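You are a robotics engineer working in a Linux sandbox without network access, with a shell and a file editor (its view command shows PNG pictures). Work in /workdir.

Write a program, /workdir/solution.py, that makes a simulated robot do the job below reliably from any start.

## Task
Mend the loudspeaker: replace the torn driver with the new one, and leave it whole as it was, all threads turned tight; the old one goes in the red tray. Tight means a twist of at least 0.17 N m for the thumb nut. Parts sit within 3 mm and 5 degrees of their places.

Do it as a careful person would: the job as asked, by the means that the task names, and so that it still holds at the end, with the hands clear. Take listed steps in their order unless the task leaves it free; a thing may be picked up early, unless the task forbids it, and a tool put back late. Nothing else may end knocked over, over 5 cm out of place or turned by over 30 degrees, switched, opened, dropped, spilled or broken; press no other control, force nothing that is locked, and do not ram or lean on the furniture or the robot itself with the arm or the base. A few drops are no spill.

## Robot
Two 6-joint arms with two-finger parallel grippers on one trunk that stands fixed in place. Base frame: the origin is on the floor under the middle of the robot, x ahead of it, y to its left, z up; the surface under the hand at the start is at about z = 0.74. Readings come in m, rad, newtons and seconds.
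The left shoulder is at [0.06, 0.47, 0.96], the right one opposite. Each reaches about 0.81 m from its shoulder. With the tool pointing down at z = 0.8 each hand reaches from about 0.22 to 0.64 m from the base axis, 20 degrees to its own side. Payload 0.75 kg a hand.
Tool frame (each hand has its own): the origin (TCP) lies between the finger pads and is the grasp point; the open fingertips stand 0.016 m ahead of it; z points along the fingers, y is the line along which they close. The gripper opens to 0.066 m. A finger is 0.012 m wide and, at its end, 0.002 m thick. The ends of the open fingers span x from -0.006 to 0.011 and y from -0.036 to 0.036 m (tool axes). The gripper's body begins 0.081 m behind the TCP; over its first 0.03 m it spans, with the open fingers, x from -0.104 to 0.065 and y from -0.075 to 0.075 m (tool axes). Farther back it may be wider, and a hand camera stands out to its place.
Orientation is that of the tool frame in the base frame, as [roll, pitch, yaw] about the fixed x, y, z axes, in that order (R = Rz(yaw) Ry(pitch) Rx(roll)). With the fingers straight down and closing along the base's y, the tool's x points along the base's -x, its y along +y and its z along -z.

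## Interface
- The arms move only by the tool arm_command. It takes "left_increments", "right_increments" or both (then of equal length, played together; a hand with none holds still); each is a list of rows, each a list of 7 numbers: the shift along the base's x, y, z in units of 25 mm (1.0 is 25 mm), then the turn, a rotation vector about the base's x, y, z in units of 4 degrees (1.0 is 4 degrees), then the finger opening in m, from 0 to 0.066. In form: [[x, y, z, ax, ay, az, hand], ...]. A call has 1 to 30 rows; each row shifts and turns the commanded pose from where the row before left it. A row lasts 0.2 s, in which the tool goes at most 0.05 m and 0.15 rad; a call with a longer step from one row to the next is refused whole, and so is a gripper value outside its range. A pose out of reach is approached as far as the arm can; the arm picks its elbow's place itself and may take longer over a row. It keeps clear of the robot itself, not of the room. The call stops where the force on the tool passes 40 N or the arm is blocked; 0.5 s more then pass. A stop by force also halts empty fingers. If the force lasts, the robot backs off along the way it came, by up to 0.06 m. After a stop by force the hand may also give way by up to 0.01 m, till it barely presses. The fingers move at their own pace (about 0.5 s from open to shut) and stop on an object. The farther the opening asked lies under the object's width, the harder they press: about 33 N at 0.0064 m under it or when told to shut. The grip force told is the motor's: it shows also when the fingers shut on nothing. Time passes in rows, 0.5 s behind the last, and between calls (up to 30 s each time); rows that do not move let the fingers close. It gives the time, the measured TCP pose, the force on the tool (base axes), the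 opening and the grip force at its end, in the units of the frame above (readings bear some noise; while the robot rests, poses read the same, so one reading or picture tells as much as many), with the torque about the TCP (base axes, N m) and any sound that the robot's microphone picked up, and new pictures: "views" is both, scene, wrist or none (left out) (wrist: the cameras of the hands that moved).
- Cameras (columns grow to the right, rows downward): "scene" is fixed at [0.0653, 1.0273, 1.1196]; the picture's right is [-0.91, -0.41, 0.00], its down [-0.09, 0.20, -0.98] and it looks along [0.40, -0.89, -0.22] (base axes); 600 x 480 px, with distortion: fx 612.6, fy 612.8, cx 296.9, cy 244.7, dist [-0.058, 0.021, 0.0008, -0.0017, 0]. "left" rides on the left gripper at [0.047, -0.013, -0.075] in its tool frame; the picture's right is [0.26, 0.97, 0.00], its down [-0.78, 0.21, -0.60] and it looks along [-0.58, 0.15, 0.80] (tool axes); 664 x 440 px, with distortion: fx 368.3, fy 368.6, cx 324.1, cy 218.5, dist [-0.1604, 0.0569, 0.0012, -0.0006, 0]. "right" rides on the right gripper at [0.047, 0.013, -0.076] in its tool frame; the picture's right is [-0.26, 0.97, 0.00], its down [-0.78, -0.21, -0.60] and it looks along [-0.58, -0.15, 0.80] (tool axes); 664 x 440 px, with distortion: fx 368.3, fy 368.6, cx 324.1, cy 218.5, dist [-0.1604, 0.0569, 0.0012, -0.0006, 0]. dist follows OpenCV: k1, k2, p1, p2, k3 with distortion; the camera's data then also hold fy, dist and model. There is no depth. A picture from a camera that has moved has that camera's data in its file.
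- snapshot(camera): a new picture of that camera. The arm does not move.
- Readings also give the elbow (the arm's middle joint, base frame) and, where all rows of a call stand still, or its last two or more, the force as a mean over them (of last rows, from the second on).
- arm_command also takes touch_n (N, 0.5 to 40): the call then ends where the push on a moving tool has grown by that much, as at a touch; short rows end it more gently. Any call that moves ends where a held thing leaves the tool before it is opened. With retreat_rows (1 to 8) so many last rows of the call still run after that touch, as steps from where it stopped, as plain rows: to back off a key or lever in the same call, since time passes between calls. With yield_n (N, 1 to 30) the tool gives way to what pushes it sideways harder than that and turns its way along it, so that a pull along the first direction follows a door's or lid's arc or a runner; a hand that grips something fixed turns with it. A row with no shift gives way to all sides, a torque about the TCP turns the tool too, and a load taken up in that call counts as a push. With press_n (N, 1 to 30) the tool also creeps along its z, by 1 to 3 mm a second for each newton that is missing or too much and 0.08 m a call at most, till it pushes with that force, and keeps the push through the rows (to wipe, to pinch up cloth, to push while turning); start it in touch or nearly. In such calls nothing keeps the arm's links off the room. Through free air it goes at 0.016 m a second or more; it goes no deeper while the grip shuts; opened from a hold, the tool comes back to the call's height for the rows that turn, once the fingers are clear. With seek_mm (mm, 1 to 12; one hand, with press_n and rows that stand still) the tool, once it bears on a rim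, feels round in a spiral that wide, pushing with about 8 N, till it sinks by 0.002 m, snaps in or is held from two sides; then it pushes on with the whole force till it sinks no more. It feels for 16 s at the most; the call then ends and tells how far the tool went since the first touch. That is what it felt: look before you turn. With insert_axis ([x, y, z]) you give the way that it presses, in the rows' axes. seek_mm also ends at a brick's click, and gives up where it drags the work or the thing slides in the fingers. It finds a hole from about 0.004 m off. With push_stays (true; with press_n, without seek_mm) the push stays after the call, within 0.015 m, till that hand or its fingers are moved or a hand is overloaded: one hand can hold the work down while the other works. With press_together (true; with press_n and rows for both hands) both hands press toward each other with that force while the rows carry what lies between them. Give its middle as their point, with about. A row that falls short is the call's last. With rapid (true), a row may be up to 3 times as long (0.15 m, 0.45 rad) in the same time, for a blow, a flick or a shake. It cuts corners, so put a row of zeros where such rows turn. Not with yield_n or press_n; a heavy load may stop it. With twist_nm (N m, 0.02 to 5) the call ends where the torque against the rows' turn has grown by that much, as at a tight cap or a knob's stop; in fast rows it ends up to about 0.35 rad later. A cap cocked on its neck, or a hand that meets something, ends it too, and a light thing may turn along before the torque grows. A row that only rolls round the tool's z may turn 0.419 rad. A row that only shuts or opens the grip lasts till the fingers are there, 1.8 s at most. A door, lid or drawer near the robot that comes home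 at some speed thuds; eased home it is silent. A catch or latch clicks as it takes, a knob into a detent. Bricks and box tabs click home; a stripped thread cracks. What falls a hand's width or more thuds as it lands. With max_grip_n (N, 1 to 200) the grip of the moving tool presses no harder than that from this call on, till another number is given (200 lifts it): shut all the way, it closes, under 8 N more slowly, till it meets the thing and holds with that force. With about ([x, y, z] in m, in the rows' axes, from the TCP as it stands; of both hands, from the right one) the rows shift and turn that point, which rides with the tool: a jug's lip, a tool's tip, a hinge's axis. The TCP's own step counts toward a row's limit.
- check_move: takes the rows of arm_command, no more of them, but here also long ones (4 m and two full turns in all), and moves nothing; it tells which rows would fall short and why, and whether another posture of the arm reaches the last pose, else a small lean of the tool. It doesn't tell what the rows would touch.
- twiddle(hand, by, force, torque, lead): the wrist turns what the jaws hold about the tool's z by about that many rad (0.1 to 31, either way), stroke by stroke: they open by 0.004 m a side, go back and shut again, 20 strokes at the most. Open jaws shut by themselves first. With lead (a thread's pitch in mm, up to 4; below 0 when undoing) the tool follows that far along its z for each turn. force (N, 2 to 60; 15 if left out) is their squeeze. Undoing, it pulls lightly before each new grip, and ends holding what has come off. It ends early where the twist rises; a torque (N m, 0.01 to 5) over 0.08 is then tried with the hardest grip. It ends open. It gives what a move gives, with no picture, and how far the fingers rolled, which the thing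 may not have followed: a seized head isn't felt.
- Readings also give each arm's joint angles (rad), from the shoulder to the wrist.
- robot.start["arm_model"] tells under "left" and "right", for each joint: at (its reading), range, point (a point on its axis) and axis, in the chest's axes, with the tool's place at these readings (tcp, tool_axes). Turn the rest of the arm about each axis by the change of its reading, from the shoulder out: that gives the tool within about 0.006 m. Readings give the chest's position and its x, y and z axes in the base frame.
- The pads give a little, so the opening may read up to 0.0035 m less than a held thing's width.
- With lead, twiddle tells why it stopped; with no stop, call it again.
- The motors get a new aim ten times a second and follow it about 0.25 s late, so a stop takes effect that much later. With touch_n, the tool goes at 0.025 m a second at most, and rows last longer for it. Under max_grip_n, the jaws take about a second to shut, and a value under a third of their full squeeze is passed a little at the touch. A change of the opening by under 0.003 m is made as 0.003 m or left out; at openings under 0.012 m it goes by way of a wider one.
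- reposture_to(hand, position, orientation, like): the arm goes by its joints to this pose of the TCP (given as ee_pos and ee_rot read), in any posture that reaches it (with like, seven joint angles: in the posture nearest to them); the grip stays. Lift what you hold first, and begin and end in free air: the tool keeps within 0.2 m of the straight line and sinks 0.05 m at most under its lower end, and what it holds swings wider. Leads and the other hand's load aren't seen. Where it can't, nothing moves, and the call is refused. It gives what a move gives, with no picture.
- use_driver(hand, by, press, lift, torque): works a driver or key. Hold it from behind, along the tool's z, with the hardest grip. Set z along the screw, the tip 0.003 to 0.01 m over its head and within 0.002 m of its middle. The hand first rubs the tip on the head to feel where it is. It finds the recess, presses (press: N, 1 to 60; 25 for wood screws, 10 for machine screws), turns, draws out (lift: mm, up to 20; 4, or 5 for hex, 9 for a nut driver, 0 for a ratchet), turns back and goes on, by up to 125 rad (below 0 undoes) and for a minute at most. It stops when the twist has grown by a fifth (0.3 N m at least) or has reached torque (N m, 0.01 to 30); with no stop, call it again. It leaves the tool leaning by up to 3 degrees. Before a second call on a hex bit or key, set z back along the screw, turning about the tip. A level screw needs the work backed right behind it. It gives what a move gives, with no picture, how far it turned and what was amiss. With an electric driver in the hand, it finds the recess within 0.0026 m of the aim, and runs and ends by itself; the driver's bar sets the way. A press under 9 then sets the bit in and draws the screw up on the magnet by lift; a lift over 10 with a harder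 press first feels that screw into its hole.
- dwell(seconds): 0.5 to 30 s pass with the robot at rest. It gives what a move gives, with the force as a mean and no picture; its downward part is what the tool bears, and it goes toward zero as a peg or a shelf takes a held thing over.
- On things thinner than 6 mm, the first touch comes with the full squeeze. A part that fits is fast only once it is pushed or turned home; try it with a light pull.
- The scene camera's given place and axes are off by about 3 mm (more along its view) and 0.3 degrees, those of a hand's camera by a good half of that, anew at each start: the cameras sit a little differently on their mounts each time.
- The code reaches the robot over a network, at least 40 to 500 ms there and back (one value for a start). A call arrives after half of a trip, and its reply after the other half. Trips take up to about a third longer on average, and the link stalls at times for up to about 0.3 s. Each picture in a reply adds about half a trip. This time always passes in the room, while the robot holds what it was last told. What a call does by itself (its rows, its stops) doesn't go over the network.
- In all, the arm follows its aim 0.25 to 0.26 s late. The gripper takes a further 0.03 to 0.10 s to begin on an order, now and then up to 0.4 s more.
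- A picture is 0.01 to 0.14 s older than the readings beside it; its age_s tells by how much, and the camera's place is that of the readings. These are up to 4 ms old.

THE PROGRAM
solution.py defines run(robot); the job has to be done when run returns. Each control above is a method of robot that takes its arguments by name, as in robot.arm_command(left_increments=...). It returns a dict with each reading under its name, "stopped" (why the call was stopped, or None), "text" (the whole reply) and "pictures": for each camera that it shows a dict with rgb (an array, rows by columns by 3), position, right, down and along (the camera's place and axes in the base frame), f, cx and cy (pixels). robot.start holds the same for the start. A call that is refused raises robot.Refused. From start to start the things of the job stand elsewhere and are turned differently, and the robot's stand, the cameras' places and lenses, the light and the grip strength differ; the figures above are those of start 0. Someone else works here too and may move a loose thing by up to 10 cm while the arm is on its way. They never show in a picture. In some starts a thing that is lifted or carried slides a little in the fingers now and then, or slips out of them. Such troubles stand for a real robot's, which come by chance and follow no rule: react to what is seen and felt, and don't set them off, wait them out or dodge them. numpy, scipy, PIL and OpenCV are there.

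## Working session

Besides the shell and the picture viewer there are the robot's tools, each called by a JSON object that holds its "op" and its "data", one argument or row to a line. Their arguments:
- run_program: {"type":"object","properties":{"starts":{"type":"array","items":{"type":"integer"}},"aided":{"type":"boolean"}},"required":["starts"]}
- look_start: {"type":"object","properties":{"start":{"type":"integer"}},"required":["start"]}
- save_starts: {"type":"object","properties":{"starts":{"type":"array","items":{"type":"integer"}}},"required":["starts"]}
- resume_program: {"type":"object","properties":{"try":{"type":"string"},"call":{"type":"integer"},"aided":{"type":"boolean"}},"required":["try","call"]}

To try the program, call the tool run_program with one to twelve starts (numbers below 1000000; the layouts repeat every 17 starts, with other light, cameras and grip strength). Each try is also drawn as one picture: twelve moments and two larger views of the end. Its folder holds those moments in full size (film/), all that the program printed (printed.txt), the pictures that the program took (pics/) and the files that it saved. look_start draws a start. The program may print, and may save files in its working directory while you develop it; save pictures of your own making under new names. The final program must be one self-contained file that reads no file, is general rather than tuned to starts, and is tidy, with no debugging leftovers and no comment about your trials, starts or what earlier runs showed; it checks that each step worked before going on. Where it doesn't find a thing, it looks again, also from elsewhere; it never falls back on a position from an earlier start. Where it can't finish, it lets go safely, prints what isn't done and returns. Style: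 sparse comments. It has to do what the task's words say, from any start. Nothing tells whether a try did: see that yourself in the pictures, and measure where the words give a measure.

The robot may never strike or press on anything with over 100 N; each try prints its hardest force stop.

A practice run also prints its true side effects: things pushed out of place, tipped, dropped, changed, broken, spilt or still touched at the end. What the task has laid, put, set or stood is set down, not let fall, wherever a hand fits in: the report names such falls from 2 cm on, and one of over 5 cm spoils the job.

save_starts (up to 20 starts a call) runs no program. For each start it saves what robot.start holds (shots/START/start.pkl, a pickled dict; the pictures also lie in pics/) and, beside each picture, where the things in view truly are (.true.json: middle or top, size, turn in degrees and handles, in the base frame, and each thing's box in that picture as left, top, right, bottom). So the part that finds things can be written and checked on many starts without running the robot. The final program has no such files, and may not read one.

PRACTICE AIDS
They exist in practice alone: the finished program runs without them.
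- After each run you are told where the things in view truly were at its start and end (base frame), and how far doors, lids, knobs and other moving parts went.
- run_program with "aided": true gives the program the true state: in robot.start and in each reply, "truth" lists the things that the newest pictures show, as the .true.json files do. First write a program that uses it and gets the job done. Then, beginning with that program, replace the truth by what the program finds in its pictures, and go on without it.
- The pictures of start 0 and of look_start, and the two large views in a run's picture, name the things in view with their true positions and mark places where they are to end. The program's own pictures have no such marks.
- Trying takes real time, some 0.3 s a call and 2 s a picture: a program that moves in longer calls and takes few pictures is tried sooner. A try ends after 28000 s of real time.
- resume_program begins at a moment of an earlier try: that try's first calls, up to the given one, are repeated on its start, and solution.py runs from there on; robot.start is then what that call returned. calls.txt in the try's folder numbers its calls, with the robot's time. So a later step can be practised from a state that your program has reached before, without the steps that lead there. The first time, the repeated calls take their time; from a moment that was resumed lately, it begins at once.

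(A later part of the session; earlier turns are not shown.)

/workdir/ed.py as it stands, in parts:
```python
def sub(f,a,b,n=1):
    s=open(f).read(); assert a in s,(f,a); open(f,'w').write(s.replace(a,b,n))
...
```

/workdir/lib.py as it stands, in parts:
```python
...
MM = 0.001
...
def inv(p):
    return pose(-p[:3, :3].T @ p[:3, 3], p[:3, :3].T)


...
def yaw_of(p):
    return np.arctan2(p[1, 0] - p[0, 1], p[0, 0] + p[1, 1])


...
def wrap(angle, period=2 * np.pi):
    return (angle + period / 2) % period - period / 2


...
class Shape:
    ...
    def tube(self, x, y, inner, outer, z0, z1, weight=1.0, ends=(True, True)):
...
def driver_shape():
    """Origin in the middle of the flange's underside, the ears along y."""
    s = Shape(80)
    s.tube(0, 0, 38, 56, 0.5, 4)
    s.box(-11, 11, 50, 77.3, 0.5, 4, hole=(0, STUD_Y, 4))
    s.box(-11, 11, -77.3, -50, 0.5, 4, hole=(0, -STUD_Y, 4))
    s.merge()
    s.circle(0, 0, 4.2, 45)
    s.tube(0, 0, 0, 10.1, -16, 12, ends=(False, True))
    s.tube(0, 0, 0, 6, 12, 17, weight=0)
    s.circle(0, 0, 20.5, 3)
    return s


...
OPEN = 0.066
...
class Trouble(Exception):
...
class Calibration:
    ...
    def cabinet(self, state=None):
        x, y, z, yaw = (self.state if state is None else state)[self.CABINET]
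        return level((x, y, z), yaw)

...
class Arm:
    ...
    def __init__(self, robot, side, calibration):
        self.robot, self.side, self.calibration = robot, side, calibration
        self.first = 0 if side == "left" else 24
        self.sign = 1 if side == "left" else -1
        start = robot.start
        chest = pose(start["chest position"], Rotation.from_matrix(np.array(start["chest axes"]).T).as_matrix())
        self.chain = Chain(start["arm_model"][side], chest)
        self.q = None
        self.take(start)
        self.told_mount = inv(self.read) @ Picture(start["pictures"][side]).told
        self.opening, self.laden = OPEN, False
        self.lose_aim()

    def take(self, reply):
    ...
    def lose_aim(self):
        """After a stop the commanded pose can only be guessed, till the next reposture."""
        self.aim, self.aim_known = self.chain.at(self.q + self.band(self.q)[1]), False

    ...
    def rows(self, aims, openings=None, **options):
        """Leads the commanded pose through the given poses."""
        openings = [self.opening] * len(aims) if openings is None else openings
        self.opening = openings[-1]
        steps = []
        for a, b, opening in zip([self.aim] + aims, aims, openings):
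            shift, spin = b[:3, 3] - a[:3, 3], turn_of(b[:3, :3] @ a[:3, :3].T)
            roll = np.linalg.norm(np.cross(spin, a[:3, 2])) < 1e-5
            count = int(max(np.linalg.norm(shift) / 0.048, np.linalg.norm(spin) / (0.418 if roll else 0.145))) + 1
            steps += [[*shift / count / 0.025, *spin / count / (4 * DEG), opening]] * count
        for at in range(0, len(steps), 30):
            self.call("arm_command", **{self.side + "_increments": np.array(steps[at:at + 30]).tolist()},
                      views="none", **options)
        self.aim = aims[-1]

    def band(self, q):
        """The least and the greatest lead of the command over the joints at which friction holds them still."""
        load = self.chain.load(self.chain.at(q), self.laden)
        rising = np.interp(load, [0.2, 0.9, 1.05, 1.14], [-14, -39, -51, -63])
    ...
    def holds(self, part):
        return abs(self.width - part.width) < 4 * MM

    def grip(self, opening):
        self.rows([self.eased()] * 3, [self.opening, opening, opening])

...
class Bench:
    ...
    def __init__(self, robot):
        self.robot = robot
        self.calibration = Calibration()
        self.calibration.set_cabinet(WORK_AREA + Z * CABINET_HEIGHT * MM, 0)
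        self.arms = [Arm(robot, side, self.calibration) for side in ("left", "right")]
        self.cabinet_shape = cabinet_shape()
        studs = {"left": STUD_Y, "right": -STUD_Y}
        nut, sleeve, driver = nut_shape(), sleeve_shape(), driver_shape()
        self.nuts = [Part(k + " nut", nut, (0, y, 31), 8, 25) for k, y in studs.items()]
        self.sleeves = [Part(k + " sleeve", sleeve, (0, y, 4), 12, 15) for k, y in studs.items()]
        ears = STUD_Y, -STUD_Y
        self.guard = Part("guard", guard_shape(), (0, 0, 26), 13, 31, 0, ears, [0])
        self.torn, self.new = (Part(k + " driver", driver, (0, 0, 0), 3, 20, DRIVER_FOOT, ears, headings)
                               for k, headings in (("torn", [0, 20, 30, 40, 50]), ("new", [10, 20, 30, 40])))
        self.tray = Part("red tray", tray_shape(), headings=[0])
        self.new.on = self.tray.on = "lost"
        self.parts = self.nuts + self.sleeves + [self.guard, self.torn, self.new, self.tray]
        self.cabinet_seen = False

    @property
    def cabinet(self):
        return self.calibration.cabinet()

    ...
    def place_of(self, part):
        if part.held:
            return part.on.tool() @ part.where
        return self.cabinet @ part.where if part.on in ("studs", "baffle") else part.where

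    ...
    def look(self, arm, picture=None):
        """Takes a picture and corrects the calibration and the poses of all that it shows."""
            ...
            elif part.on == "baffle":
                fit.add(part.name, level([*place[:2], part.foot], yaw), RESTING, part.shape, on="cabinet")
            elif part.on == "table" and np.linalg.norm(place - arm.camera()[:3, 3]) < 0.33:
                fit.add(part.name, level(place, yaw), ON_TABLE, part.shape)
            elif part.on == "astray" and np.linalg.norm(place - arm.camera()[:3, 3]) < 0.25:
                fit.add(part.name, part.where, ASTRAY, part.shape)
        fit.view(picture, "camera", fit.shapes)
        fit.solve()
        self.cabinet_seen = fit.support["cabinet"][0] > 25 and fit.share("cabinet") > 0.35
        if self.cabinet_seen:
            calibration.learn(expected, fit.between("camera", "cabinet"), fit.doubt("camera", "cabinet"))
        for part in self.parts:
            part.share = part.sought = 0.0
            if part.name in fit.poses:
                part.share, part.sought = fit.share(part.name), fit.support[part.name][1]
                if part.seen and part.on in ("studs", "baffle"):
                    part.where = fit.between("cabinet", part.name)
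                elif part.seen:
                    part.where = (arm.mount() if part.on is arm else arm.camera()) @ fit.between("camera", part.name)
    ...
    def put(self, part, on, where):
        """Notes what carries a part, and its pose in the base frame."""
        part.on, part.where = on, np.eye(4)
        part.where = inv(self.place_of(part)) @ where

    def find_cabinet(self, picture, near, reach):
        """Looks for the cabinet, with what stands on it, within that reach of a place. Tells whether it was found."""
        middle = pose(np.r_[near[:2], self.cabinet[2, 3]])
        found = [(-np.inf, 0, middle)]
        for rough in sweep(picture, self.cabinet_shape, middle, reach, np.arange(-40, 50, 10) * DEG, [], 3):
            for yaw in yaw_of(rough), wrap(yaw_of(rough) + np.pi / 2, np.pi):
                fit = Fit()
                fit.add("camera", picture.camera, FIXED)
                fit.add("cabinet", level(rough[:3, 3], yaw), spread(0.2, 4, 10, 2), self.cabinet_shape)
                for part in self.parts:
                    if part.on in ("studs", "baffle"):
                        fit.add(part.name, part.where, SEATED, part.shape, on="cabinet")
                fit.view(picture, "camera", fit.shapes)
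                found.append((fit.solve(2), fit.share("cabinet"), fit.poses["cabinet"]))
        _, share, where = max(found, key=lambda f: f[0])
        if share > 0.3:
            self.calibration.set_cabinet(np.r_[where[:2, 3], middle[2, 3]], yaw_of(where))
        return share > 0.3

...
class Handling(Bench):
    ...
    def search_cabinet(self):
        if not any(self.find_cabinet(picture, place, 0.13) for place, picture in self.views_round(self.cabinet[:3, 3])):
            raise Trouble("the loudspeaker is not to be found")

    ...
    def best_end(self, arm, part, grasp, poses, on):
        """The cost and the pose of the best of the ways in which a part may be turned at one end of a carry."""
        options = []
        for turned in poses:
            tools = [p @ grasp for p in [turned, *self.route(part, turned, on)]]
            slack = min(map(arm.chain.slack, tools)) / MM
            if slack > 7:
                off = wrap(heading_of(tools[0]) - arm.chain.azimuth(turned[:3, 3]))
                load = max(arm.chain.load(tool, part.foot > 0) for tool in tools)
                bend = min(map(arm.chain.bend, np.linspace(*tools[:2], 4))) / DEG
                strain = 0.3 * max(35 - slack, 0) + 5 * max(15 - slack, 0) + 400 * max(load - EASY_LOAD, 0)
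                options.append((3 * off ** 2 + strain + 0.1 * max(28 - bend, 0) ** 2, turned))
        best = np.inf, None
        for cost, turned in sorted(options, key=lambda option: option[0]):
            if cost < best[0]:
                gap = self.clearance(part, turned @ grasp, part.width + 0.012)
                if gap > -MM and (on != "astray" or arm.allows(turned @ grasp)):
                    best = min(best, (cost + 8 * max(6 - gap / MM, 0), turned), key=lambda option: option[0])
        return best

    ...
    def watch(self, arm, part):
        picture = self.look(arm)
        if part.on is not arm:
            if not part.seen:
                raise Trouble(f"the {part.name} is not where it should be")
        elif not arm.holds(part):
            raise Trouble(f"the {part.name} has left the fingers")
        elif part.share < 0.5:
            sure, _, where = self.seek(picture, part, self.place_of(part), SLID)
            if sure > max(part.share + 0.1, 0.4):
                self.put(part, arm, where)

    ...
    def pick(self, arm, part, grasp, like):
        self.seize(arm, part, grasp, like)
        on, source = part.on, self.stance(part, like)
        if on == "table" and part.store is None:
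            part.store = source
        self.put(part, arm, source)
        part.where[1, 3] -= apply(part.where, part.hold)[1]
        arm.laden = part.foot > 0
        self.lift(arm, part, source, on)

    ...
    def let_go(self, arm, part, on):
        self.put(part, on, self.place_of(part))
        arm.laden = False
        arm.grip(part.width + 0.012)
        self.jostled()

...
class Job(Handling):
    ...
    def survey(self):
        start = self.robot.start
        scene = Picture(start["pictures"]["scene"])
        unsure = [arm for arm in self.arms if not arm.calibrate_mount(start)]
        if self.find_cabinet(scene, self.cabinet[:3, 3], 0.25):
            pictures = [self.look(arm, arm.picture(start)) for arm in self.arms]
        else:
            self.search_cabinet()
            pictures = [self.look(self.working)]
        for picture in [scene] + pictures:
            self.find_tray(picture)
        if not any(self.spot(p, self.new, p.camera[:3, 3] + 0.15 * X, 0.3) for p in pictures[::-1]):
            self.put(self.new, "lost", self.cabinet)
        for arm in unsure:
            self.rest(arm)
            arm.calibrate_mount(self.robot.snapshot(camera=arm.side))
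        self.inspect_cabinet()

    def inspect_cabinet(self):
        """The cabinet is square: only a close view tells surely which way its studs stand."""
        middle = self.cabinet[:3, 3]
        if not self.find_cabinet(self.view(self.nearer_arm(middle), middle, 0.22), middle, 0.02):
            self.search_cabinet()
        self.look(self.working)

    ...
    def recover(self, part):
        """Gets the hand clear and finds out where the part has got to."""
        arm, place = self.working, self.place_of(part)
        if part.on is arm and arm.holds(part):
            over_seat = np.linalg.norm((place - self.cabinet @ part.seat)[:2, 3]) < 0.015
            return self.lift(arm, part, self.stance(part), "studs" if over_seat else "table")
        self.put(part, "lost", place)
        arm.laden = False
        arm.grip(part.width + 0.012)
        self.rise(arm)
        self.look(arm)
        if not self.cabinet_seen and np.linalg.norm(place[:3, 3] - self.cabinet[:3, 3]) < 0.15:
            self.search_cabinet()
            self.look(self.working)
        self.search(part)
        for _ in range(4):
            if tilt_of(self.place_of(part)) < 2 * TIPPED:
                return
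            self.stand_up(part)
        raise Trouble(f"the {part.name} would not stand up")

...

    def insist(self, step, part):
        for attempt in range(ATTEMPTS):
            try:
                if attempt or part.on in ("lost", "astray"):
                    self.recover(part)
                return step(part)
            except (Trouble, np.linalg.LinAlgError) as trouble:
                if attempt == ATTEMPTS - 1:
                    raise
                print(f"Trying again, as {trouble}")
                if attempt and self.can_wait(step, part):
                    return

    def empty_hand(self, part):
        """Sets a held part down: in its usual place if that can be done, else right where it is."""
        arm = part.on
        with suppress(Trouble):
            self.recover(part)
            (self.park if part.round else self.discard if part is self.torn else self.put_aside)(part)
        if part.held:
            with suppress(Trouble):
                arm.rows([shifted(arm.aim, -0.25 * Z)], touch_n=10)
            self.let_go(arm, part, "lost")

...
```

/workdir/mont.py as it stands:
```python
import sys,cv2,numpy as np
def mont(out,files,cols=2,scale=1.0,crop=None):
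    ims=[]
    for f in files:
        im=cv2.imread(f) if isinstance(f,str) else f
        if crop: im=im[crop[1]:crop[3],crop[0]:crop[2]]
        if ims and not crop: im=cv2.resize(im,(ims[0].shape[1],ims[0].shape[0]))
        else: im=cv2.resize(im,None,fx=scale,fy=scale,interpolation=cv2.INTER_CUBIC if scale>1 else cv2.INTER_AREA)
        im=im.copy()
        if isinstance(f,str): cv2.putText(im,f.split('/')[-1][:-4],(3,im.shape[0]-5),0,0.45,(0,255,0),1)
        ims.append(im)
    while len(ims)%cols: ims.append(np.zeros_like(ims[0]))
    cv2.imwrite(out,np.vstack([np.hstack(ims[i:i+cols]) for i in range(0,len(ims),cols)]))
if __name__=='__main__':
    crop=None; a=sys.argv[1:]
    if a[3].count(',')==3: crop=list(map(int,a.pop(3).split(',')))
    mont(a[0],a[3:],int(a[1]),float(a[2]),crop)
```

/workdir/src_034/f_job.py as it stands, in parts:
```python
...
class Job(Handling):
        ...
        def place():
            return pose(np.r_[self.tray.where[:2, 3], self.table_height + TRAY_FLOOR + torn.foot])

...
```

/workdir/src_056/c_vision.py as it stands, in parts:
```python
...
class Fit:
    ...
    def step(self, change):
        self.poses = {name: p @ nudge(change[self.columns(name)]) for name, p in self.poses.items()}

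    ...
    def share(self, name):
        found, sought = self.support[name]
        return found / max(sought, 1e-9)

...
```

```bash
cd /workdir && for s in 83 100 117 118; do echo == $s; grep -A400 "===== 9" runs/057_start$s/log.txt | grep "grasp\|look\|held\|PRINT" | cut -c1-150 | head -18; done
```

```text
== 83
--- grasp new driver right cost 101 lean 42 rel 30 heading 103 gap 20.0 slack 185 load 0.85 0.7s
  look #247 r 3.0s cab 0.66/222 jump [ 0.20 -0.09 -0.63 |   1.41   0.93   1.21] ln:0.67/28 rn:0.67/53 ls:0.69/26 rs:0.77/35
  look #249 r 2.4s cab 0.64/208 jump [ 0.06  0.07  0.19 |   0.44   0.28   1.58] ln:0.70/11 rn:0.71/40 ls:0.51/5 rs:0.61/21 nd:0.69/829
  look #257 r 2.7s cab 0.15/55 jump [-0.00  0.00  0.00 |  -0.00   0.00   0.00] nd:0.48/890 
      held new driver [11.45 41.26 29.33 |   4.16   0.04  12.91] in cab [-0.89  0.40 75.79 | -31.35 -254.52 104.73]
  look #261 r 2.6s cab 0.43/156 jump [ 0.07 -0.01 -0.41 |   0.29  -0.61  -0.86] nd:0.47/890 
      held new driver [11.44 41.37 29.28 |   4.26   0.05  12.91] in cab [-0.47  0.41 -0.19 |  -0.54  -2.12  57.03]
  look #268 r 2.3s cab 0.47/164 jump [ 0.03 -0.07  0.09 |   0.45  -0.86  -0.80] nd:0.48/890 
      held new driver [11.46 41.39 29.29 |   4.27   0.06  12.90] in cab [-0.47  0.74 -0.56 |  -0.70  -0.41  47.97]
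  look #272 r 2.4s cab 0.49/182 jump [ 0.29  0.07 -0.19 |   1.22   0.47   0.40] ln:0.73/19 nd:0.48/888 
      held new driver [11.56 41.47 29.40 |   4.29   0.07  12.89] in cab [-1.78  0.48  0.30 |  -1.68  -0.24  38.54]
  look #279 r 2.3s cab 0.70/336 jump [ 0.03 -0.19  0.10 |  -1.37   0.31  -0.64] nd:0.71/544
PRINT DONE
== 100
--- grasp new driver right cost 97 lean 42 rel 30 heading 103 gap 20.0 slack 191 load 0.83 0.6s
  look #294 r 2.8s cab 0.56/257 jump [ 0.47 -0.88  0.24 |   4.05   4.57   3.57] ln:0.32/35 rn:0.62/54 ls:0.52/25 rs:0.69/32
  look #296 r 3.7s cab 0.56/151 jump [-0.11 -0.60  0.02 |   0.22   2.17   0.61] ln:0.50/5 rn:0.67/41 rs:0.59/30 nd:0.65/836
  look #304 r 2.4s cab 0.12/61 jump [-0.00 -0.00  0.00 |   0.00   0.00   0.00] rn:0.62/6 nd:0.45/835 
      held new driver [12.44 40.69 30.06 |   3.36  -3.16  14.67] in cab [-1.50  0.14 64.53 | -78.41 -236.87 106.45]
  look #308 r 2.4s cab 0.17/151 jump [-0.00 -0.00 -0.00 |   0.00  -0.00   0.00] nd:0.46/833 
      held new driver [12.43 40.66 30.09 |   3.39  -3.19  14.68] in cab [-0.33  0.59 -0.13 |  -0.32  -3.39  54.56]
  look #312 r 2.3s cab 0.40/123 jump [-0.43 -0.01 -0.41 |  -0.57  -4.17   0.97] nd:0.46/832 
      held new driver [12.46 40.70 30.10 |   3.45  -3.16  14.63] in cab [-0.08  1.10  0.33 |   0.21   4.29  47.14]
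  look #322 r 2.8s cab 0.41/114 jump [ 0.01 -0.04 -0.66 |   0.55  -1.22   0.24] ln:0.28/4 nd:0.48/807 
      held new driver [11.47 39.05 30.36 |   3.44  -3.15  14.59] in cab [-0.12 -0.43  1.09 |   1.05   2.58  43.50]
  look #325 r 2.0s cab 0.41/134 jump [-0.03  0.17  0.57 |   0.69  -0.80   0.24] nd:0.49/808 
      held new driver [11.42 39.00 30.30 |   3.40  -3.16  14.59] in cab [-0.17 -0.11  0.22 |  -0.38   0.05  59.64]
  look #330 r 1.6s cab 0.37/135 jump [ 0.06  0.07 -0.13 |  -0.26  -0.31   0.52] nd:0.48/810 
      held new driver [11.45 39.10 30.32 |   3.45  -3.16  14.59] in cab [-0.83  0.23  0.33 |   0.32  -0.13  46.94]
  look #333 r 1.9s cab 0.44/164 jump [ 0.17 -0.08  0.21 |   0.64  -0.11   0.16] ln:0.17/23 nd:0.48/808 
      held new driver [11.39 38.77 30.45 |   3.38  -3.15  14.57] in cab [-0.88  1.03 -0.19 |  -0.29  -0.73  38.72]
  look #340 r 1.5s cab 0.59/328 jump [-0.04  0.11 -0.10 |  -0.22  -0.68   0.48] nd:0.69/562
== 117
--- grasp new driver right cost 94 lean 44 rel 30 heading 103 gap 20.0 slack 183 load 0.85 0.6s
  look #262 r 2.2s cab 0.69/234 jump [ 0.36 -0.14 -0.42 |   3.00   1.89   2.66] ln:0.78/32 rn:0.69/53 ls:0.79/29 rs:0.83/33
  look #264 r 2.5s cab 0.71/198 jump [ 0.31  0.10  0.17 |   0.05   0.22   1.70] ln:0.73/18 rn:0.73/61 ls:0.65/4 rs:0.57/22 nd:0.70/889
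  look #272 r 2.5s cab 0.29/50 jump [ 0.00 -0.00 -0.00 |  -0.00   0.00   0.00] nd:0.49/956 
      held new driver [12.32 42.63 29.39 |   3.60   0.01  12.79] in cab [-1.33  0.75 72.83 | -40.25 -246.95 105.80]
  look #276 r 2.5s cab 0.57/151 jump [ 0.12 -0.08  0.09 |  -0.53   0.39  -0.49] nd:0.50/955 
      held new driver [12.27 42.68 29.42 |   3.67   0.04  12.80] in cab [-0.66 -0.14 -0.29 |   6.47  -7.45  58.22]
  look #282 r 2.9s cab 0.56/181 jump [ 0.07 -0.01  0.09 |   0.30   0.04  -0.08] nd:0.50/955 
      held new driver [12.24 42.69 29.42 |   3.67   0.04  12.82] in cab [-0.79  0.55 -0.26 |  -1.38  -0.12  45.92]
  look #293 r 2.6s cab 0.52/188 jump [ 0.31  0.01  0.20 |   1.10  -0.59  -0.51] ln:0.74/20 nd:0.50/954 
      held new driver [12.19 42.72 29.43 |   3.69   0.06  12.82] in cab [-1.36  0.34 -0.31 |  -1.84  -0.07  39.71]
  look #295 r 2.3s cab 0.51/171 jump [ 0.09  0.05 -0.21 |   0.50  -0.10  -0.08] ln:0.78/29 nd:0.51/936 
      held new driver [12.23 42.72 29.53 |   3.70   0.04  12.79] in cab [-0.58  0.73 -0.55 |  -0.86   1.15  35.09]
  look #301 r 2.5s cab 0.74/338 jump [ 0.01 -0.15  0.00 |  -1.45   1.10  -0.73] nd:0.74/519
PRINT DONE
== 118
--- grasp new driver right cost 117 lean 46 rel 40 heading 92 gap 20.0 slack 172 load 0.90 1.2s
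  look #234 r 2.8s cab 0.66/308 jump [-0.17 -0.52 -0.55 |   1.65  -2.91  -1.25] ln:0.68/41 rn:0.57/31 ls:0.68/32 rs:0.66/11
  look #236 r 3.0s cab 0.68/208 jump [-0.49 -0.33 -0.19 |   2.11  -0.24   0.28] ln:0.65/40 rn:0.63/28 ls:0.63/24 rs:0.64/24 nd:0.67/792
  look #243 r 2.4s cab 0.30/40 jump [-0.00 -0.00  0.00 |   0.00   0.00   0.00] rn:0.00/25 rs:0.00/4 nd:0.44/936 
      held new driver [16.16 42.98 37.74 |   3.42   0.03  12.82] in cab [-0.22  0.21 50.31 | -32.62 -209.64 100.29]
  look #245 r 2.5s cab 0.32/36 jump [-0.00  0.00  0.00 |   0.00  -0.00   0.00] rn:0.00/32 rs:0.00/8 nd:0.43/939 
      held new driver [16.20 43.01 37.80 |   3.43   0.02  12.82] in cab [-0.24  0.31 50.24 | -32.50 -209.62 106.08]
  look #249 r 2.7s cab 0.56/162 jump [-0.04 -0.47 -0.13 |   1.13  -1.05   1.27] ln:0.67/18 ls:0.00/34 nd:0.45/942 
      held new driver [16.09 42.99 37.80 |   3.46   0.02  12.77] in cab [-0.23  1.22 -0.31 |   0.37  -2.83  53.23]
  look #255 r 2.1s cab 0.53/151 jump [ 0.04 -0.04 -0.03 |   0.12   0.12  -0.04] ln:0.80/59 ls:0.00/17 nd:0.45/942 
      held new driver [16.08 43.02 37.83 |   3.46   0.01  12.76] in cab [-1.50  0.62 -0.01 |   0.26  -1.23  46.82]
  look #264 r 2.9s cab 0.39/159 jump [ 0.06  0.09 -0.13 |   0.16  -0.13   0.27] ln:0.77/117 ls:0.00/17 nd:0.43/938 
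      held new driver [16.36 43.35 38.29 |   3.59   0.01  12.69] in cab [-1.56  1.46 -0.23 |  -0.54  -0.96  37.11]
  look #269 r 2.6s cab 0.67/318 jump [ 0.02 -0.23  0.11 |   0.25   0.11  -0.18] ls:0.77/49 rs:0.73/67 nd:0.72/526
PRINT DONE
```

```bash
cd /workdir && python3 mont.py v/m.png 2 0.7 runs/057_start101/ov/{0285,0294,0305,0345}.jpg
```

```text
(no output)
```

View /workdir/v/m.png

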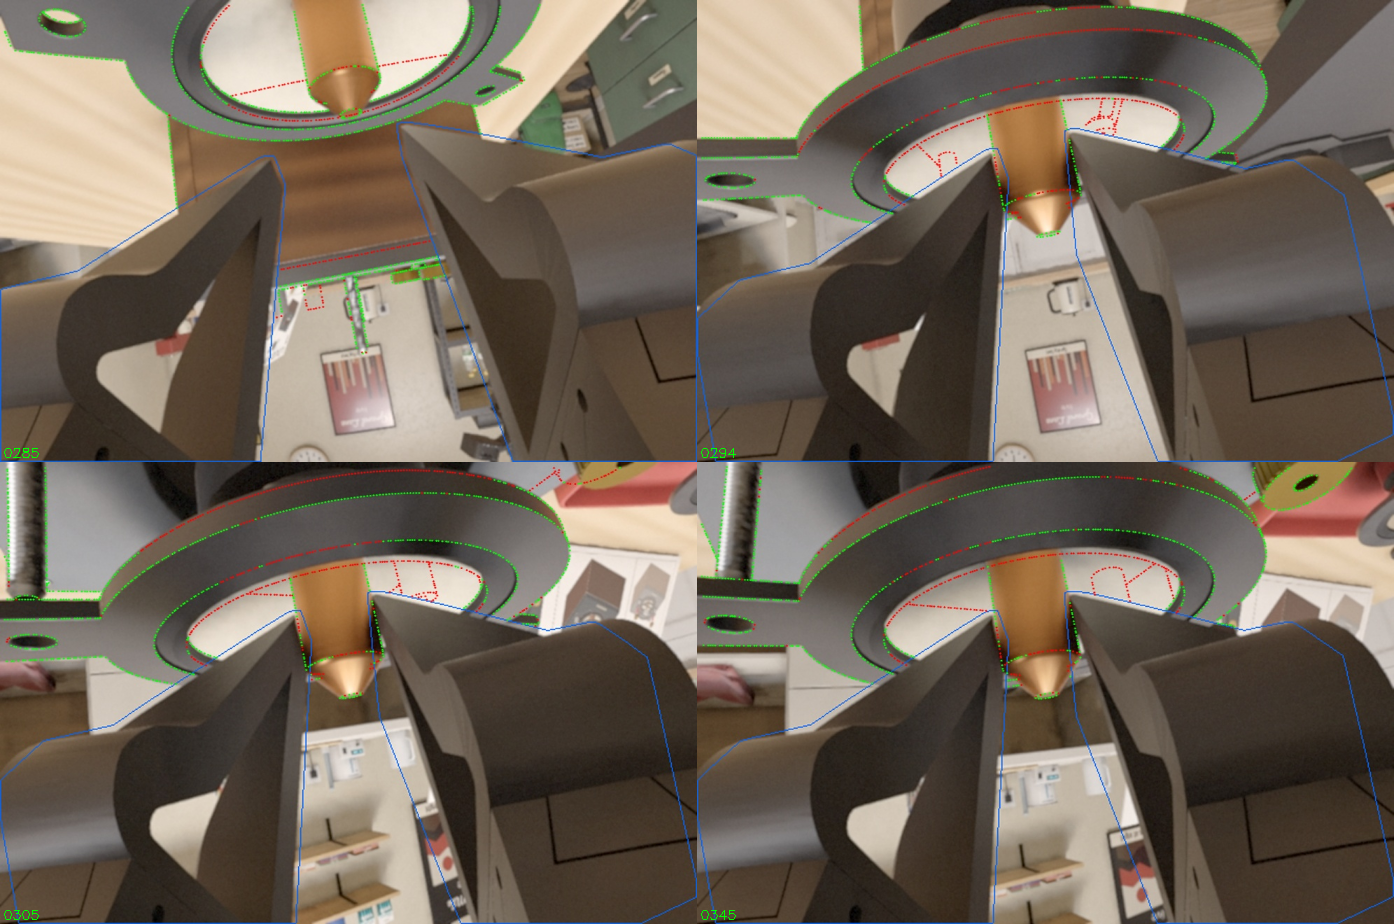

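```bash
cd /workdir && awk '/look #323/,/look #356/' runs/057_start101/log.txt | grep -v "seek\|held" | cut -c1-190
```

```text
  look #323 r 2.9s cab 0.53/154 jump [ 0.07  0.04  0.07 |   0.39  -0.06  -0.16] ls:0.00/51 nd:0.43/949 
  #324 t674 arm_ r n1 d[ 1.3  2.5 -7.6] r1  -> [454.   74.8 913.3] F[-1.7 -3.9 -2.9] T[-0.08, 0.09, -0.05] w20.4 g33
      corr [ -0.8  -0.7   0.4   0.5  -0.5 -10. ] > [-0.2 -0.7  0.1 -1.2 -0.  -4.2] cmd [  0.  16.   0. -16. -21.   0.] got [  0.  13.  -2. -14. -10.   2.] lag [  3.   2. -43.  -1.  -1.  -6.]
  #325 t674 arm_ r n1 d[-0.1 -0.2 -4.7] r0  -> [454.   75.6 910.4] F[-0.4 -0.9 -3.1] T[-0.08, 0.09, -0.08] w20.4 g33
      corr [-0.2 -0.7  0.1 -1.2 -0.  -4.2] > [-0.1 -0.4 -0.  -2.  -0.3 -1.3] cmd [ 0.  7.  0. -0. -0.  0.] got [  1.   4.   4. -10. -11.   9.] lag [  2.   4. -47.   9.  10. -15.]
  #326 t675 arm_ r n1 d[-0.7 -1.4 -1.6] r1  -> [452.7  75.4 909.1] F[-2.3 -4.  -2.6] T[0.21, -0.07, 0.04] w20.4 g33
      corr [-0.1 -0.4 -0.  -2.  -0.3 -1.3] > [-0.6 -1.   0.  -0.9 -1.5  0.1] cmd [ 0. -0.  0.  8. 10. -8.] got [  0.   2.  -4.  18.  10. -10.] lag [  2.   3. -43.  -1.  10. -13.]
  #327 t676 arm_ r n1 d[ 1.  -1.4 -0.1] r1  -> [452.6  75.2 909.3] F[-1.  -1.1 -0.6] T[0.29, -0.01, 0.05] w20.4 g33
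      corr [-0.6 -1.   0.  -0.9 -1.5  0.1] > [-0.4 -1.1  0.1 -0.6 -1.5 -0.1] cmd [  0.  -0.   0. -11.   6.   0.] got [ 1.  1. -3. -2.  6.  1.] lag [  1.   2. -41. -10.  10. -14.]
  #328 t677 arm_ r n1 d[ 0.8 -1.1  0.1] r1  -> [454.6  74.6 910.6] F[ 0.3  0.6 -2.8] T[0.06, 0.01, 0.04] w20.4 g33
      corr [-0.4 -1.1  0.1 -0.6 -1.5 -0.1] > [ 0.9 -1.  -0.2 -1.4  1.  -1.5] cmd [ 0. -0.  0. -9.  4.  0.] got [  1.   1.  -2. -26.   2.   1.] lag [  0.   1. -39.   6.  12. -15.]
  #329 t678 arm_ r n1 d[-1.3 -0.2 -1.3] r1  -> [454.1  74.4 909.5] F[ 1.  -0.5  1.5] T[0.34, -0.03, 0.02] w20.4 g33
      corr [ 0.9 -1.  -0.2 -1.4  1.  -1.5] > [ 0.3 -1.   0.3 -0.9  0.5 -0.3] cmd [ 0. -0.  0. 14.  5.  0.] got [-0.  0.  2.  5. -1. 11.] lag [  1.   1. -41.  15.  18. -26.]
    sink from [-1.1 -0.6 -4.3]
  #330 t679 arm_ r n1 d[-0.1 -0.2 -4. ] r0  -> [453.8  74.2 909. ] F[-1.9 -1.8 -0.1] T[0.41, -0.02, 0.02] w20.4 g33
  #331 t680 arm_ r n1 d[-0.5 -0.  -3.8] r1  -> [453.6  73.9 908.7] F[ 1.  -0.2  1.2] T[0.34, -0.02, -0.09] w20.4 g33
      corr [-0.3 -1.   0.7 -0.8  0.2 -4. ] > [-0.4 -1.3  0.6 -0.4  0.2 -3.7] cmd [  0.   5.   0.   4.  -0. -16.] got [-1. -0. -1.  8.  3. -9.] lag [  2.  12. -40.   4.  14. -38.]
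  #332 t681 arm_ r n1 d[-0.1 -0.2 -3.6] r1  -> [453.7  74.1 908.1] F[-2.6 -3.4  3.6] T[0.38, 0.02, -0.07] w20.4 g33
      corr [-0.4 -1.3  0.6 -0.4  0.2 -4. ] > [-0.2 -1.4  0.3 -0.6  0.1 -3.4] cmd [  0.   5.   0.  -0.  -0. -11.] got [-0.  2. -3.  4.  1. -9.] lag [  2.  16. -37.   0.  13. -40.]
    sink False [-0.4 -0.4 -2.9]
  look #333 r 2.6s cab 0.42/129 jump [ 0.23  0.14  0.58 |  -0.66   0.33   1.89] ln:0.70/74 ls:0.04/29 nd:0.46/921 
  #334 t684 arm_ r n5 d[ 1.8 -0.9 63. ] r4  -> [451.3  70.5 910. ] F[ 3.9  5.8 -7.3] T[0.14, -0.05, 0.07] w20.4 g33
      miss [ 4.3  0.2 11.8] [ 0.2 -1.4 -0.1] dq [ -3.  -9.  -3.  43.  31. -53.] lag [ -2. -65. -54.   5.  11. -19.] slack 59 load 1.11
  #335 t685 arm_ r n4 d[  2.6   3.4 -26.4] r2  -> [454.9  74.  922.2] F[-2.1 -2.9 -4.8] T[0.09, -0.02, 0.03] w20.4 g33
      miss [ 1.9  0.9 -0.6] [ 0.4 -0.4 -0.4] dq [ -2.  -1. -32.   9.  13. -21.] lag [ -0.  -7. -51.   1.   7.  -4.] slack 54 load 1.12
  look #336 r 3.0s cab 0.49/140 jump [ 0.19 -0.14 -0.70 |  -0.68   0.24  -0.58] ln:0.63/15 ls:0.00/53 nd:0.46/920 
  #337 t687 arm_ r n1 d[-3.2  1.2 -0.8] r1  -> [454.7  74.1 922.2] F[-1.6 -2.7 -5.1] T[0.02, 0.0, 0.05] w20.4 g33
      corr [ 0.4 -0.5 -0.6 -1.7  1.7 -1.2] > [-0.4 -0.3  0.2 -1.7  1.3 -1.2] cmd [ 6. -0.  0. -0.  6. 23.] got [ 0.  1. -2.  3.  3. 17.] lag [  5.  -8. -49.  -3.  10.   1.]
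  #338 t688 arm_ r n1 d[-1.6  0.2 -0.3] r1  -> [453.   74.7 922.1] F[-1.7 -3.7 -4. ] T[0.06, 0.0, 0.07] w20.4 g33
      corr [-0.4 -0.3  0.2 -1.7  1.3 -1.2] > [-0.2 -0.5  0.3 -1.1 -0.4 -1.1] cmd [ 4. -0.  0. -7.  6.  0.] got [ 5.  1. -3. -6.  9.  6.] lag [  5.  -9. -46.  -4.   8.  -5.]
    sink from [ -0.3  -1.1 -16.1]
  #339 t689 arm_ r n1 d[-0.  -0.1 -4.1] r0  -> [453.1  75.  922.7] F[-0.6 -1.2 -3.1] T[-0.06, 0.07, -0.06] w20.4 g33
  #340 t690 arm_ r n1 d[-0.1 -0.1 -4. ] r0  -> [453.5  75.5 923. ] F[-0.3  1.2 -3.4] T[-0.07, 0.06, -0.03] w20.4 g33
  #341 t691 arm_ r n1 d[-0.1 -0.1 -4. ] r0  -> [451.4  76.1 918.8] F[-1.1 -2.7 -4. ] T[0.06, 0.02, 0.02] w20.4 g33
  #342 t692 arm_ r n1 d[ 3.  -2.3 -3.8] r1  -> [452.2  75.3 915.2] F[-1.5 -2.6 -3.6] T[-0.02, -0.02, 0.0] w20.4 g33
      corr [-0.2 -0.6  0.4 -0.7 -2.4 -4. ] > [ 0.3 -1.1 -0.1 -0.4 -1.3 -0.4] cmd [ -6.   6.   0.  -0.  -0. -12.] got [ -2.   6.  -1.   3.   1. -16.] lag [ -3.   3. -45.   1.   8. -11.]
  #343 t693 arm_ r n1 d[ 1.2 -0.7 -2.9] r1  -> [454.   74.5 914.5] F[ 0.6  0.7 -2.6] T[-0.06, 0.08, -0.07] w20.4 g33
      corr [ 0.3 -1.1 -0.1 -0.6 -1.3 -3.3] > [ 0.2 -0.7  0.6 -1.   0.8 -2.6] cmd [  0.   5.   0. -13.  -0.  22.] got [ -1.   2.   2. -12.  -4.  20.] lag [ -2.   6. -46.   1.  12.  -9.]
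  #344 t694 arm_ r n1 d[-1.1  0.1 -1.6] r1  -> [452.7  73.9 909.9] F[-3.4 -4.7 -3.4] T[0.12, -0.02, 0.03] w20.4 g33
      corr [ 0.2 -0.7  0.6 -1.   0.8 -2.6] > [-0.1 -1.5  0.2  0.4 -0.2  2. ] cmd [ -3.  -0.   0.  29.  -0. -27.] got [ -2.   4.   1.  19.   2. -19.] lag [ -4.   2. -47.  12.  10. -18.]
    sink True [ 0.2 -0.1 -4. ]
  look #345 r 2.6s cab 0.39/138 jump [ 0.11  0.11  0.08 |   0.76  -0.02   0.61] ln:0.68/78 ls:0.00/15 nd:0.46/918 
  #346 t696 arm_ r n1 d[2.7 1.5 3.1] r2  -> [454.9  75.  912.1] F[-1.4 -2.7 -3.4] T[-0.07, 0.06, -0.04] w20.4 g33
      corr [ 0.1 -1.5  0.3  0.6 -1.   0.6] > [ 0.8 -0.8 -0.4 -1.8  0.5 -1.7] cmd [  0.  -0.   0. -24. -16.   0.] got [ -2.  -1.   1.  -9. -15.  -9.] lag [ -2.   3. -48.  -3.   8.  -9.]
  #347 t697 arm_ r n1 d[-1.9 -0.6 -1.9] r1  -> [455.7  73.8 911.2] F[-0.7 -0.3 -3.3] T[0.04, -0.05, 0.03] w20.4 g34
      corr [ 0.8 -0.8 -0.4 -1.8  0.5 -1.7] > [ 0.5 -0.9  0.1 -1.3  1.8 -0.8] cmd [ 0. -0.  0. 18.  9.  0.] got [-2.  1. -0. -0.  3.  8.] lag [ -0.   2. -48.  14.  13. -17.]
  #348 t698 arm_ r n1 d[-1.9  0.3 -1.3] r1  -> [453.7  73.2 909.8] F[-2.  -3.2 -3.2] T[0.1, 0.0, 0.02] w20.4 g33
      corr [ 0.5 -0.9  0.1 -1.3  1.8 -0.8] > [-0.4 -1.6  0.5  0.6  0.1  0.5] cmd [ 0. -0.  0. 18.  3. -9.] got [ 0.  1. -5. 23. 16. -5.] lag [ -0.   1. -43.  10.   1. -21.]
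  #349 t699 arm_ r n1 d[0.2 1.4 1. ] r1  -> [454.4  73.4 909.7] F[-3.5 -3.9 -2.5] T[0.04, -0.01, -0.04] w20.4 g33
      corr [-0.4 -1.6  0.5  0.6  0.1  0.5] > [-0.4 -1.6 -0.2  0.   0.5  0.6] cmd [ 0. -0.  0. -0. -9. -8.] got [ -3.   0.   0.  11.  -6. -21.] lag [  3.   0. -43.  -2.  -2.  -8.]
  #350 t700 arm_ r n1 d[ 0. -0.  0.] r1  -> [455.   74.7 911. ] F[ 0.1  0.3 -2.8] T[-0.07, 0.1, -0.04] w20.4 g33
      corr [-0.4 -1.6 -0.2  0.   0.5  0.6] > [-0.7 -1.   0.3 -1.6  0.3 -0.8] cmd [ 0. -0.  0. -0. -0. 16.] got [ 1.  1. -2. -7. -6. 17.] lag [  2.  -0. -41.   5.   4.  -9.]
  #351 t700 arm_ r n1 d[-0.8 -0.8 -1.1] r1  -> [454.1  74.7 910.1] F[-1.6 -1.  -3.2] T[0.06, -0.05, 0.04] w20.4 g33
      corr [-0.7 -1.   0.3 -1.6  0.3 -0.8] > [-0.7 -1.2 -0.1 -1.  -0.5  0.1] cmd [  0.  -0.   0.   7.   7. -13.] got [ -0.  -1.   3.   6.  -2. -10.] lag [  2.   1. -44.   6.  13. -12.]
    sink from [-0.4 -1.4 -3.9]
  #352 t701 arm_ r n1 d[-0.2 -0.9 -3.7] r1  -> [453.4  74.1 909.4] F[-1.6 -1.7 -1. ] T[0.16, 0.01, -0.03] w20.4 g32
      corr [-0.7 -1.2 -0.1 -1.3 -0.5 -4. ] > [-1.1 -1.5  0.2 -0.3 -0.9 -3.3] cmd [ 0.  5.  0. -0.  5.  0.] got [-0. -0. -1.  9.  6.  1.] lag [  3.   5. -43.  -3.  11. -13.]
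  #353 t702 arm_ r n1 d[-0.1 -0.2 -4. ] r0  -> [453.6  74.4 909.2] F[-1.6 -3.7 -0.2] T[0.29, -0.01, 0.03] w20.4 g33
  #354 t703 arm_ r n1 d[ 0.8 -0.7 -3.8] r1  -> [454.1  74.4 908.3] F[-3.6 -6.   2.4] T[0.35, -0.01, 0.01] w20.4 g33
      corr [-1.2 -1.4  0.2 -0.8 -0.9 -4. ] > [-0.6 -1.3  0.3 -1.1 -0.2 -3.1] cmd [ 0.  6.  0. -9. -0.  0.] got [  2.   3.   0. -18.  -1.  11.] lag [  1.  14. -43.   6.  13. -25.]
  #355 t704 arm_ r n1 d[-0.1 -0.2 -4. ] r0  -> [454.2  74.5 908.4] F[-1.  -3.5  3.9] T[0.24, 0.06, 0.02] w20.4 g33
    sink False [-0.6 -1.  -2.2]
  look #356 r 2.9s cab 0.42/133 jump [ 0.07  0.12  0.91 |   1.61  -0.79   0.76] ln:0.70/79 ls:0.01/22 nd:0.46/916 
```

```bash
cd /workdir && cat ed.py && cat > e3.py <<'E'
from ed import *
sub(D,'''        self.opening, self.laden = OPEN, False
        self.lose_aim()
''','''        self.opening, self.cargo = OPEN, None
        self.lose_aim()

    @property
    def laden(self):
        return self.cargo is not None and self.cargo.foot > 0
''')
sub(D,'''        self.aim = aims[-1]

''','''        self.aim = aims[-1]
        if self.cargo and not self.holds(self.cargo):
            raise Trouble(f"the {self.cargo.name} has left the fingers")

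''')
sub(E,'''        part.where = inv(self.place_of(part)) @ where

''','''        part.where = inv(self.place_of(part)) @ where
        for arm in self.arms:
            arm.cargo = next((each for each in self.parts if each.on is arm), None)

''')
sub(E,'''        self.cabinet_seen = False
''','''        self.cabinet_share, self.surveyed = 0.0, False
''')
sub(E,'''        self.cabinet_seen = fit.support["cabinet"][0] > 25 and fit.share("cabinet") > 0.35
        if self.cabinet_seen:
''','''        self.cabinet_share = fit.share("cabinet") * (fit.support["cabinet"][0] > 25)
        if self.cabinet_share > 0.35:
''')
sub(E,'''            for yaw in yaw_of(rough), wrap(yaw_of(rough) + np.pi / 2, np.pi):
''','''            nearest = yaw_of(self.cabinet) + wrap(yaw_of(rough) - yaw_of(self.cabinet), np.pi / 2)
            for yaw in [nearest] if self.surveyed else [yaw_of(rough), wrap(yaw_of(rough) + np.pi / 2, np.pi)]:
''')
sub(J,'''        arm.laden = part.foot > 0
''','')
sub(J,'''        self.put(part, on, self.place_of(part))
        arm.laden = False
''','''        self.put(part, on, self.place_of(part))
''')
sub(J,'''        if part.on is not arm:
            if not part.seen:
                raise Trouble(f"the {part.name} is not where it should be")
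        elif not arm.holds(part):
            raise Trouble(f"the {part.name} has left the fingers")
        elif part.share < 0.5:
''','''        if part.on is not arm and not part.seen:
            raise Trouble(f"the {part.name} is not where it should be")
        if part.on is arm and part.share < 0.5:
''')
sub(J,'''        self.put(part, "lost", place)
        arm.laden = False
''','''        self.put(part, "lost", place)
''')
sub(J,'''        if not self.cabinet_seen and np.linalg.norm(place[:3, 3] - self.cabinet[:3, 3]) < 0.15:
            self.search_cabinet()
            self.look(self.working)
''','''        if self.cabinet_share < 0.55 and np.linalg.norm(place[:3, 3] - self.cabinet[:3, 3]) < 0.15:
            self.inspect_cabinet(0.1)
''')
sub(J,'''        self.inspect_cabinet()

    def inspect_cabinet(self):
''','''        self.inspect_cabinet(0.02)
        self.surveyed = True

    def inspect_cabinet(self, reach):
''')
sub(J,'middle, 0.22), middle, 0.02):','middle, 0.22), middle, reach):')
sub(J,'''                if gap > -MM and (on''','''                if gap > (-5 if part.held else -1) * MM and (on''')
sub(J,'''                    self.recover(part)
                return step(part)
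''','''                    self.recover(part)
                if attempt % 2 and part.held and part is not self.torn:
                    self.lay_by(part)
                return step(part)
''')
sub(J,'''    def insist(self, step, part):
''','''    def lay_by(self, part):
        (self.park if part.round else self.discard if part is self.torn else self.put_aside)(part)

    def insist(self, step, part):
        """A part may have shifted in the fingers, so every other attempt takes a fresh grip."""
''')
sub(J,'''            (self.park if part.round else self.discard if part is self.torn else self.put_aside)(part)
        if part.held:''','''            self.lay_by(part)
        if part.held:''')
sub(B,'''    s.tube(0, 0, 0, 6, 12, 17, weight=0)
''','''    s.tube(0, 0, 0, 6, 12, 17, weight=0)
    s.tube(0, 0, 38.5, 40, -17, 0, weight=0)
    s.tube(0, 0, 0, 40, -19, -17, weight=0)
''')
E
python3 e3.py && python3 build.py && grep -n "cabinet_seen\|\.laden =" lib.py harness.py; sed -n 1,149p src/c_vision.py
```

```text
def sub(f,a,b,n=1):
    s=open(f).read(); assert a in s,(f,a); open(f,'w').write(s.replace(a,b,n))
def between(f,a,b,new):
    s=open(f).read(); i=s.index(a); j=s.index(b,i) if b else len(s); open(f,'w').write(s[:i]+new+s[j:])
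A,B,C,D,E,J=['src/'+n for n in('a_geom.py','b_shapes.py','c_vision.py','d_arm.py','e_bench.py','f_job.py')]


# ---------------------------------------------------------------- pictures and fitting shapes to them

CELL = 5 * MM
MAP = np.mgrid[0.15:0.9:CELL, -0.85:0.85:CELL, 0:1].transpose(1, 2, 3, 0)[:, :, 0]


class Picture:
    """A camera's picture, with its lens and the edges in it."""

    def __init__(self, data):
        self.rgb = np.ascontiguousarray(data["rgb"])
        self.height, self.width = self.rgb.shape[:2]
        self.focal = np.array([data["f"], data.get("fy", data["f"])])
        self.centre = np.array([data["cx"], data["cy"]])
        self.dist = np.array(data.get("dist", np.zeros(5)), float)
        axes = Rotation.from_matrix(np.c_[data["right"], data["down"], data["along"]]).as_matrix()
        self.told = pose(data["position"], axes)
        self.soft = cv2.GaussianBlur(self.rgb.astype(np.float32), (0, 0), 0.6) + 25
        self.covered = np.zeros((self.height, self.width), np.uint8)
        self.maps, self.mount, self.fingers, self.camera = {}, None, [], self.told

    def project(self, points):
        x, y = (points[:, :2] / np.maximum(points[:, 2:], 1e-3)).T.clip(-1.6, 1.6)
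        k1, k2, p1, p2, k3 = self.dist
        r2 = x * x + y * y
        radial = 1 + r2 * (k1 + r2 * (k2 + r2 * k3))
        bent = np.c_[x * radial + 2 * p1 * x * y + p2 * (r2 + 2 * x * x),
                     y * radial + p1 * (r2 + 2 * y * y) + 2 * p2 * x * y]
        return bent * self.focal + self.centre

    def slopes(self, points):
        """How the pixels move with the points: an array of n by 2 by 3."""
        pixels = self.project(points)
        return np.stack([self.project(points + 1e-5 * axis) - pixels for axis in np.eye(3)], 2) / 1e-5

    def rays(self, pixels):
        pixels = np.array(pixels, float).reshape(-1, 2)
        points = np.c_[(pixels - self.centre) / self.focal, np.ones(len(pixels))]
        for _ in range(12):
            points[:, :2] += (pixels - self.project(points)) / self.focal
        return points

    def cover(self, mount, opening):
        """Marks where the fingers stand in the picture."""
        self.mount = mount
        for points in finger_points(opening):
            seen = apply(inv(mount), points)
            seen = seen[np.abs(seen[:, :2]).max(1) < 1.55 * seen[:, 2]]
            if len(seen) > 2:
                cv2.fillConvexPoly(self.covered, cv2.convexHull(self.project(seen).astype(np.int32)), 1)
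        self.covered = cv2.dilate(self.covered, np.ones((7, 7), np.uint8))
        self.fingers = [ConvexHull(apply(inv(mount), piece)).equations for piece in finger_corners(opening + 2 * MM)]

    def shows(self, points, margin=4):
        u, v = self.project(points).T
        inside = (u > margin) & (u < self.width - 1 - margin) & (v > margin) & (v < self.height - 1 - margin)
        inside &= points[:, 2] > 0.03
        clear = self.covered[(v * inside).astype(int), (u * inside).astype(int)] == 0
        if self.fingers:
            between = inside & ~clear & (apply(self.mount, points)[:, 2] < FINGERTIP)
            for planes in self.fingers:
                rate = points[between] @ planes[:, :3].T + 1e-12
                at = -planes[:, 3] / rate
                between[between] = np.where(rate < 0, at, 0).max(1) > np.where(rate > 0, at, 1).min(1)
            clear |= between
        return inside & clear

    def sample(self, image, pixels):
        grid = pixels.astype(np.float32).reshape(len(pixels), -1, 2)
        found = cv2.remap(image, grid[..., 0], grid[..., 1], cv2.INTER_LINEAR, borderMode=cv2.BORDER_REPLICATE)
        return found.reshape(pixels.shape[:-1] + image.shape[2:])

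    def unrolled(self, image, height):
        """An image of this picture's size as a map of the level plane at that height, and where that is seen."""
        points = apply(inv(self.camera), MAP.reshape(-1, 3) + Z * height)
        return (self.sample(image, self.project(points).reshape(*MAP.shape[:2], 2)),
                self.shows(points).reshape(MAP.shape[:2]))

    def edge_map(self, blur):
        """For eight directions, how near each pixel is to an edge across that direction."""
        if blur not in self.maps:
            smooth = cv2.GaussianBlur(np.log(self.soft), (0, 0), 1.0)
            gx, gy = (cv2.Sobel(smooth, cv2.CV_32F, i, 1 - i, scale=1 / 8) for i in (1, 0))
            xx, yy, xy = (gx * gx).mean(2), (gy * gy).mean(2), (gx * gy).mean(2)
            angle = np.arctan2(2 * xy, xx - yy) / 2
            size = np.sqrt(np.hypot(xx - yy, 2 * xy))
            size = np.maximum(size - 1.5 * np.median(size), 0)
            size = size / (size + 0.04) * (self.covered == 0)
            layers = []
            for k in range(8):
                layer = (size * np.exp(-(wrap(angle - k * np.pi / 8, np.pi) / 0.3) ** 2)).astype(np.float32)
                layer = cv2.dilate(layer, np.ones((2 * int(blur / 2) + 1,) * 2, np.uint8))
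                layers.append(cv2.GaussianBlur(layer, (0, 0), blur / 2))
            self.maps[blur] = np.array(layers)
        return self.maps[blur]

    def crossings(self, pixels, normals, reach):
        """Offsets along the normals at which edges cross, and their strengths from 0 to 1."""
        at = np.arange(-reach - 1.0, reach + 1.01, 0.5)
        across = normals[:, ::-1] * [1, -1]
        line = pixels[:, None] + at[None, :, None] * normals[:, None]
        profile = sum(self.sample(self.soft, line + k * across[:, None]) for k in (-1.2, 0, 1.2)) / 3
        slope = np.sqrt(((profile[:, 2:] - profile[:, :-2]) ** 2).mean(2))
        before, here, after = slope[:, :-2], slope[:, 1:-1], slope[:, 2:]
        peak = (here > before) & (here >= after)
        offsets = at[2:-2] + 0.25 * (before - after) / np.minimum(before - 2 * here + after, -1e-9) * peak
        clear = np.maximum(here / profile[:, 2:-2].mean(2) - 0.012, 0) * peak
        return offsets, clear / (clear + 0.04)


class Outline:
    """The visible edge points of a shape in a picture, and the picture's edges near them."""

    def __init__(self, picture, shape, in_camera, others, spacing=3.0):
        self.picture = picture
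        eye = inv(in_camera)[:3, 3]
        rows = shape.edges(eye)
        points = apply(in_camera, rows[:, :3])
        pixels = picture.project(points)
        ahead = picture.project(points + rows[:, 3:6] @ in_camera[:3, :3].T * shape.STEP * MM)
        keep = rows[:, 6] * spacing < np.linalg.norm(ahead - pixels, axis=1)
        keep[keep] = picture.shows(points[keep])
        for other, where in [(shape, in_camera)] + others:
            local = inv(where)
            keep[keep] = ~other.hides(local[:3, 3], apply(local, points[keep]))
        self.points, self.weights, self.pixels = rows[keep, :3], rows[keep, 7], pixels[keep]
        self.normals = unit(ahead - pixels)[keep, ::-1] * [1, -1]
        self.layers = np.round(np.arctan2(*self.normals.T[::-1]) * 8 / np.pi).astype(int) % 8
        self.offsets = self.strengths = None

    def slopes(self, in_camera):
        """How the pixels move with a nudge of the shape in its own frame."""
        moves = self.picture.slopes(apply(in_camera, self.points)) @ in_camera[:3, :3]
        return np.concatenate([np.cross(self.points[:, None], moves), moves], 2)

    def search(self, reach):
        self.offsets, self.strengths = self.picture.crossings(self.pixels, self.normals, reach)

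    def misses(self, in_camera, width):
        """For each point the way to its best edge, and how well that edge agrees, from 0 to 1."""
        moved = ((self.picture.project(apply(in_camera, self.points)) - self.pixels) * self.normals).sum(1)
        miss = self.offsets - moved[:, None]
        agree = self.strengths * np.exp(-0.5 * (miss / width) ** 2)
        best = np.arange(len(miss)), agree.argmax(1)
        return miss[best], agree[best]
```

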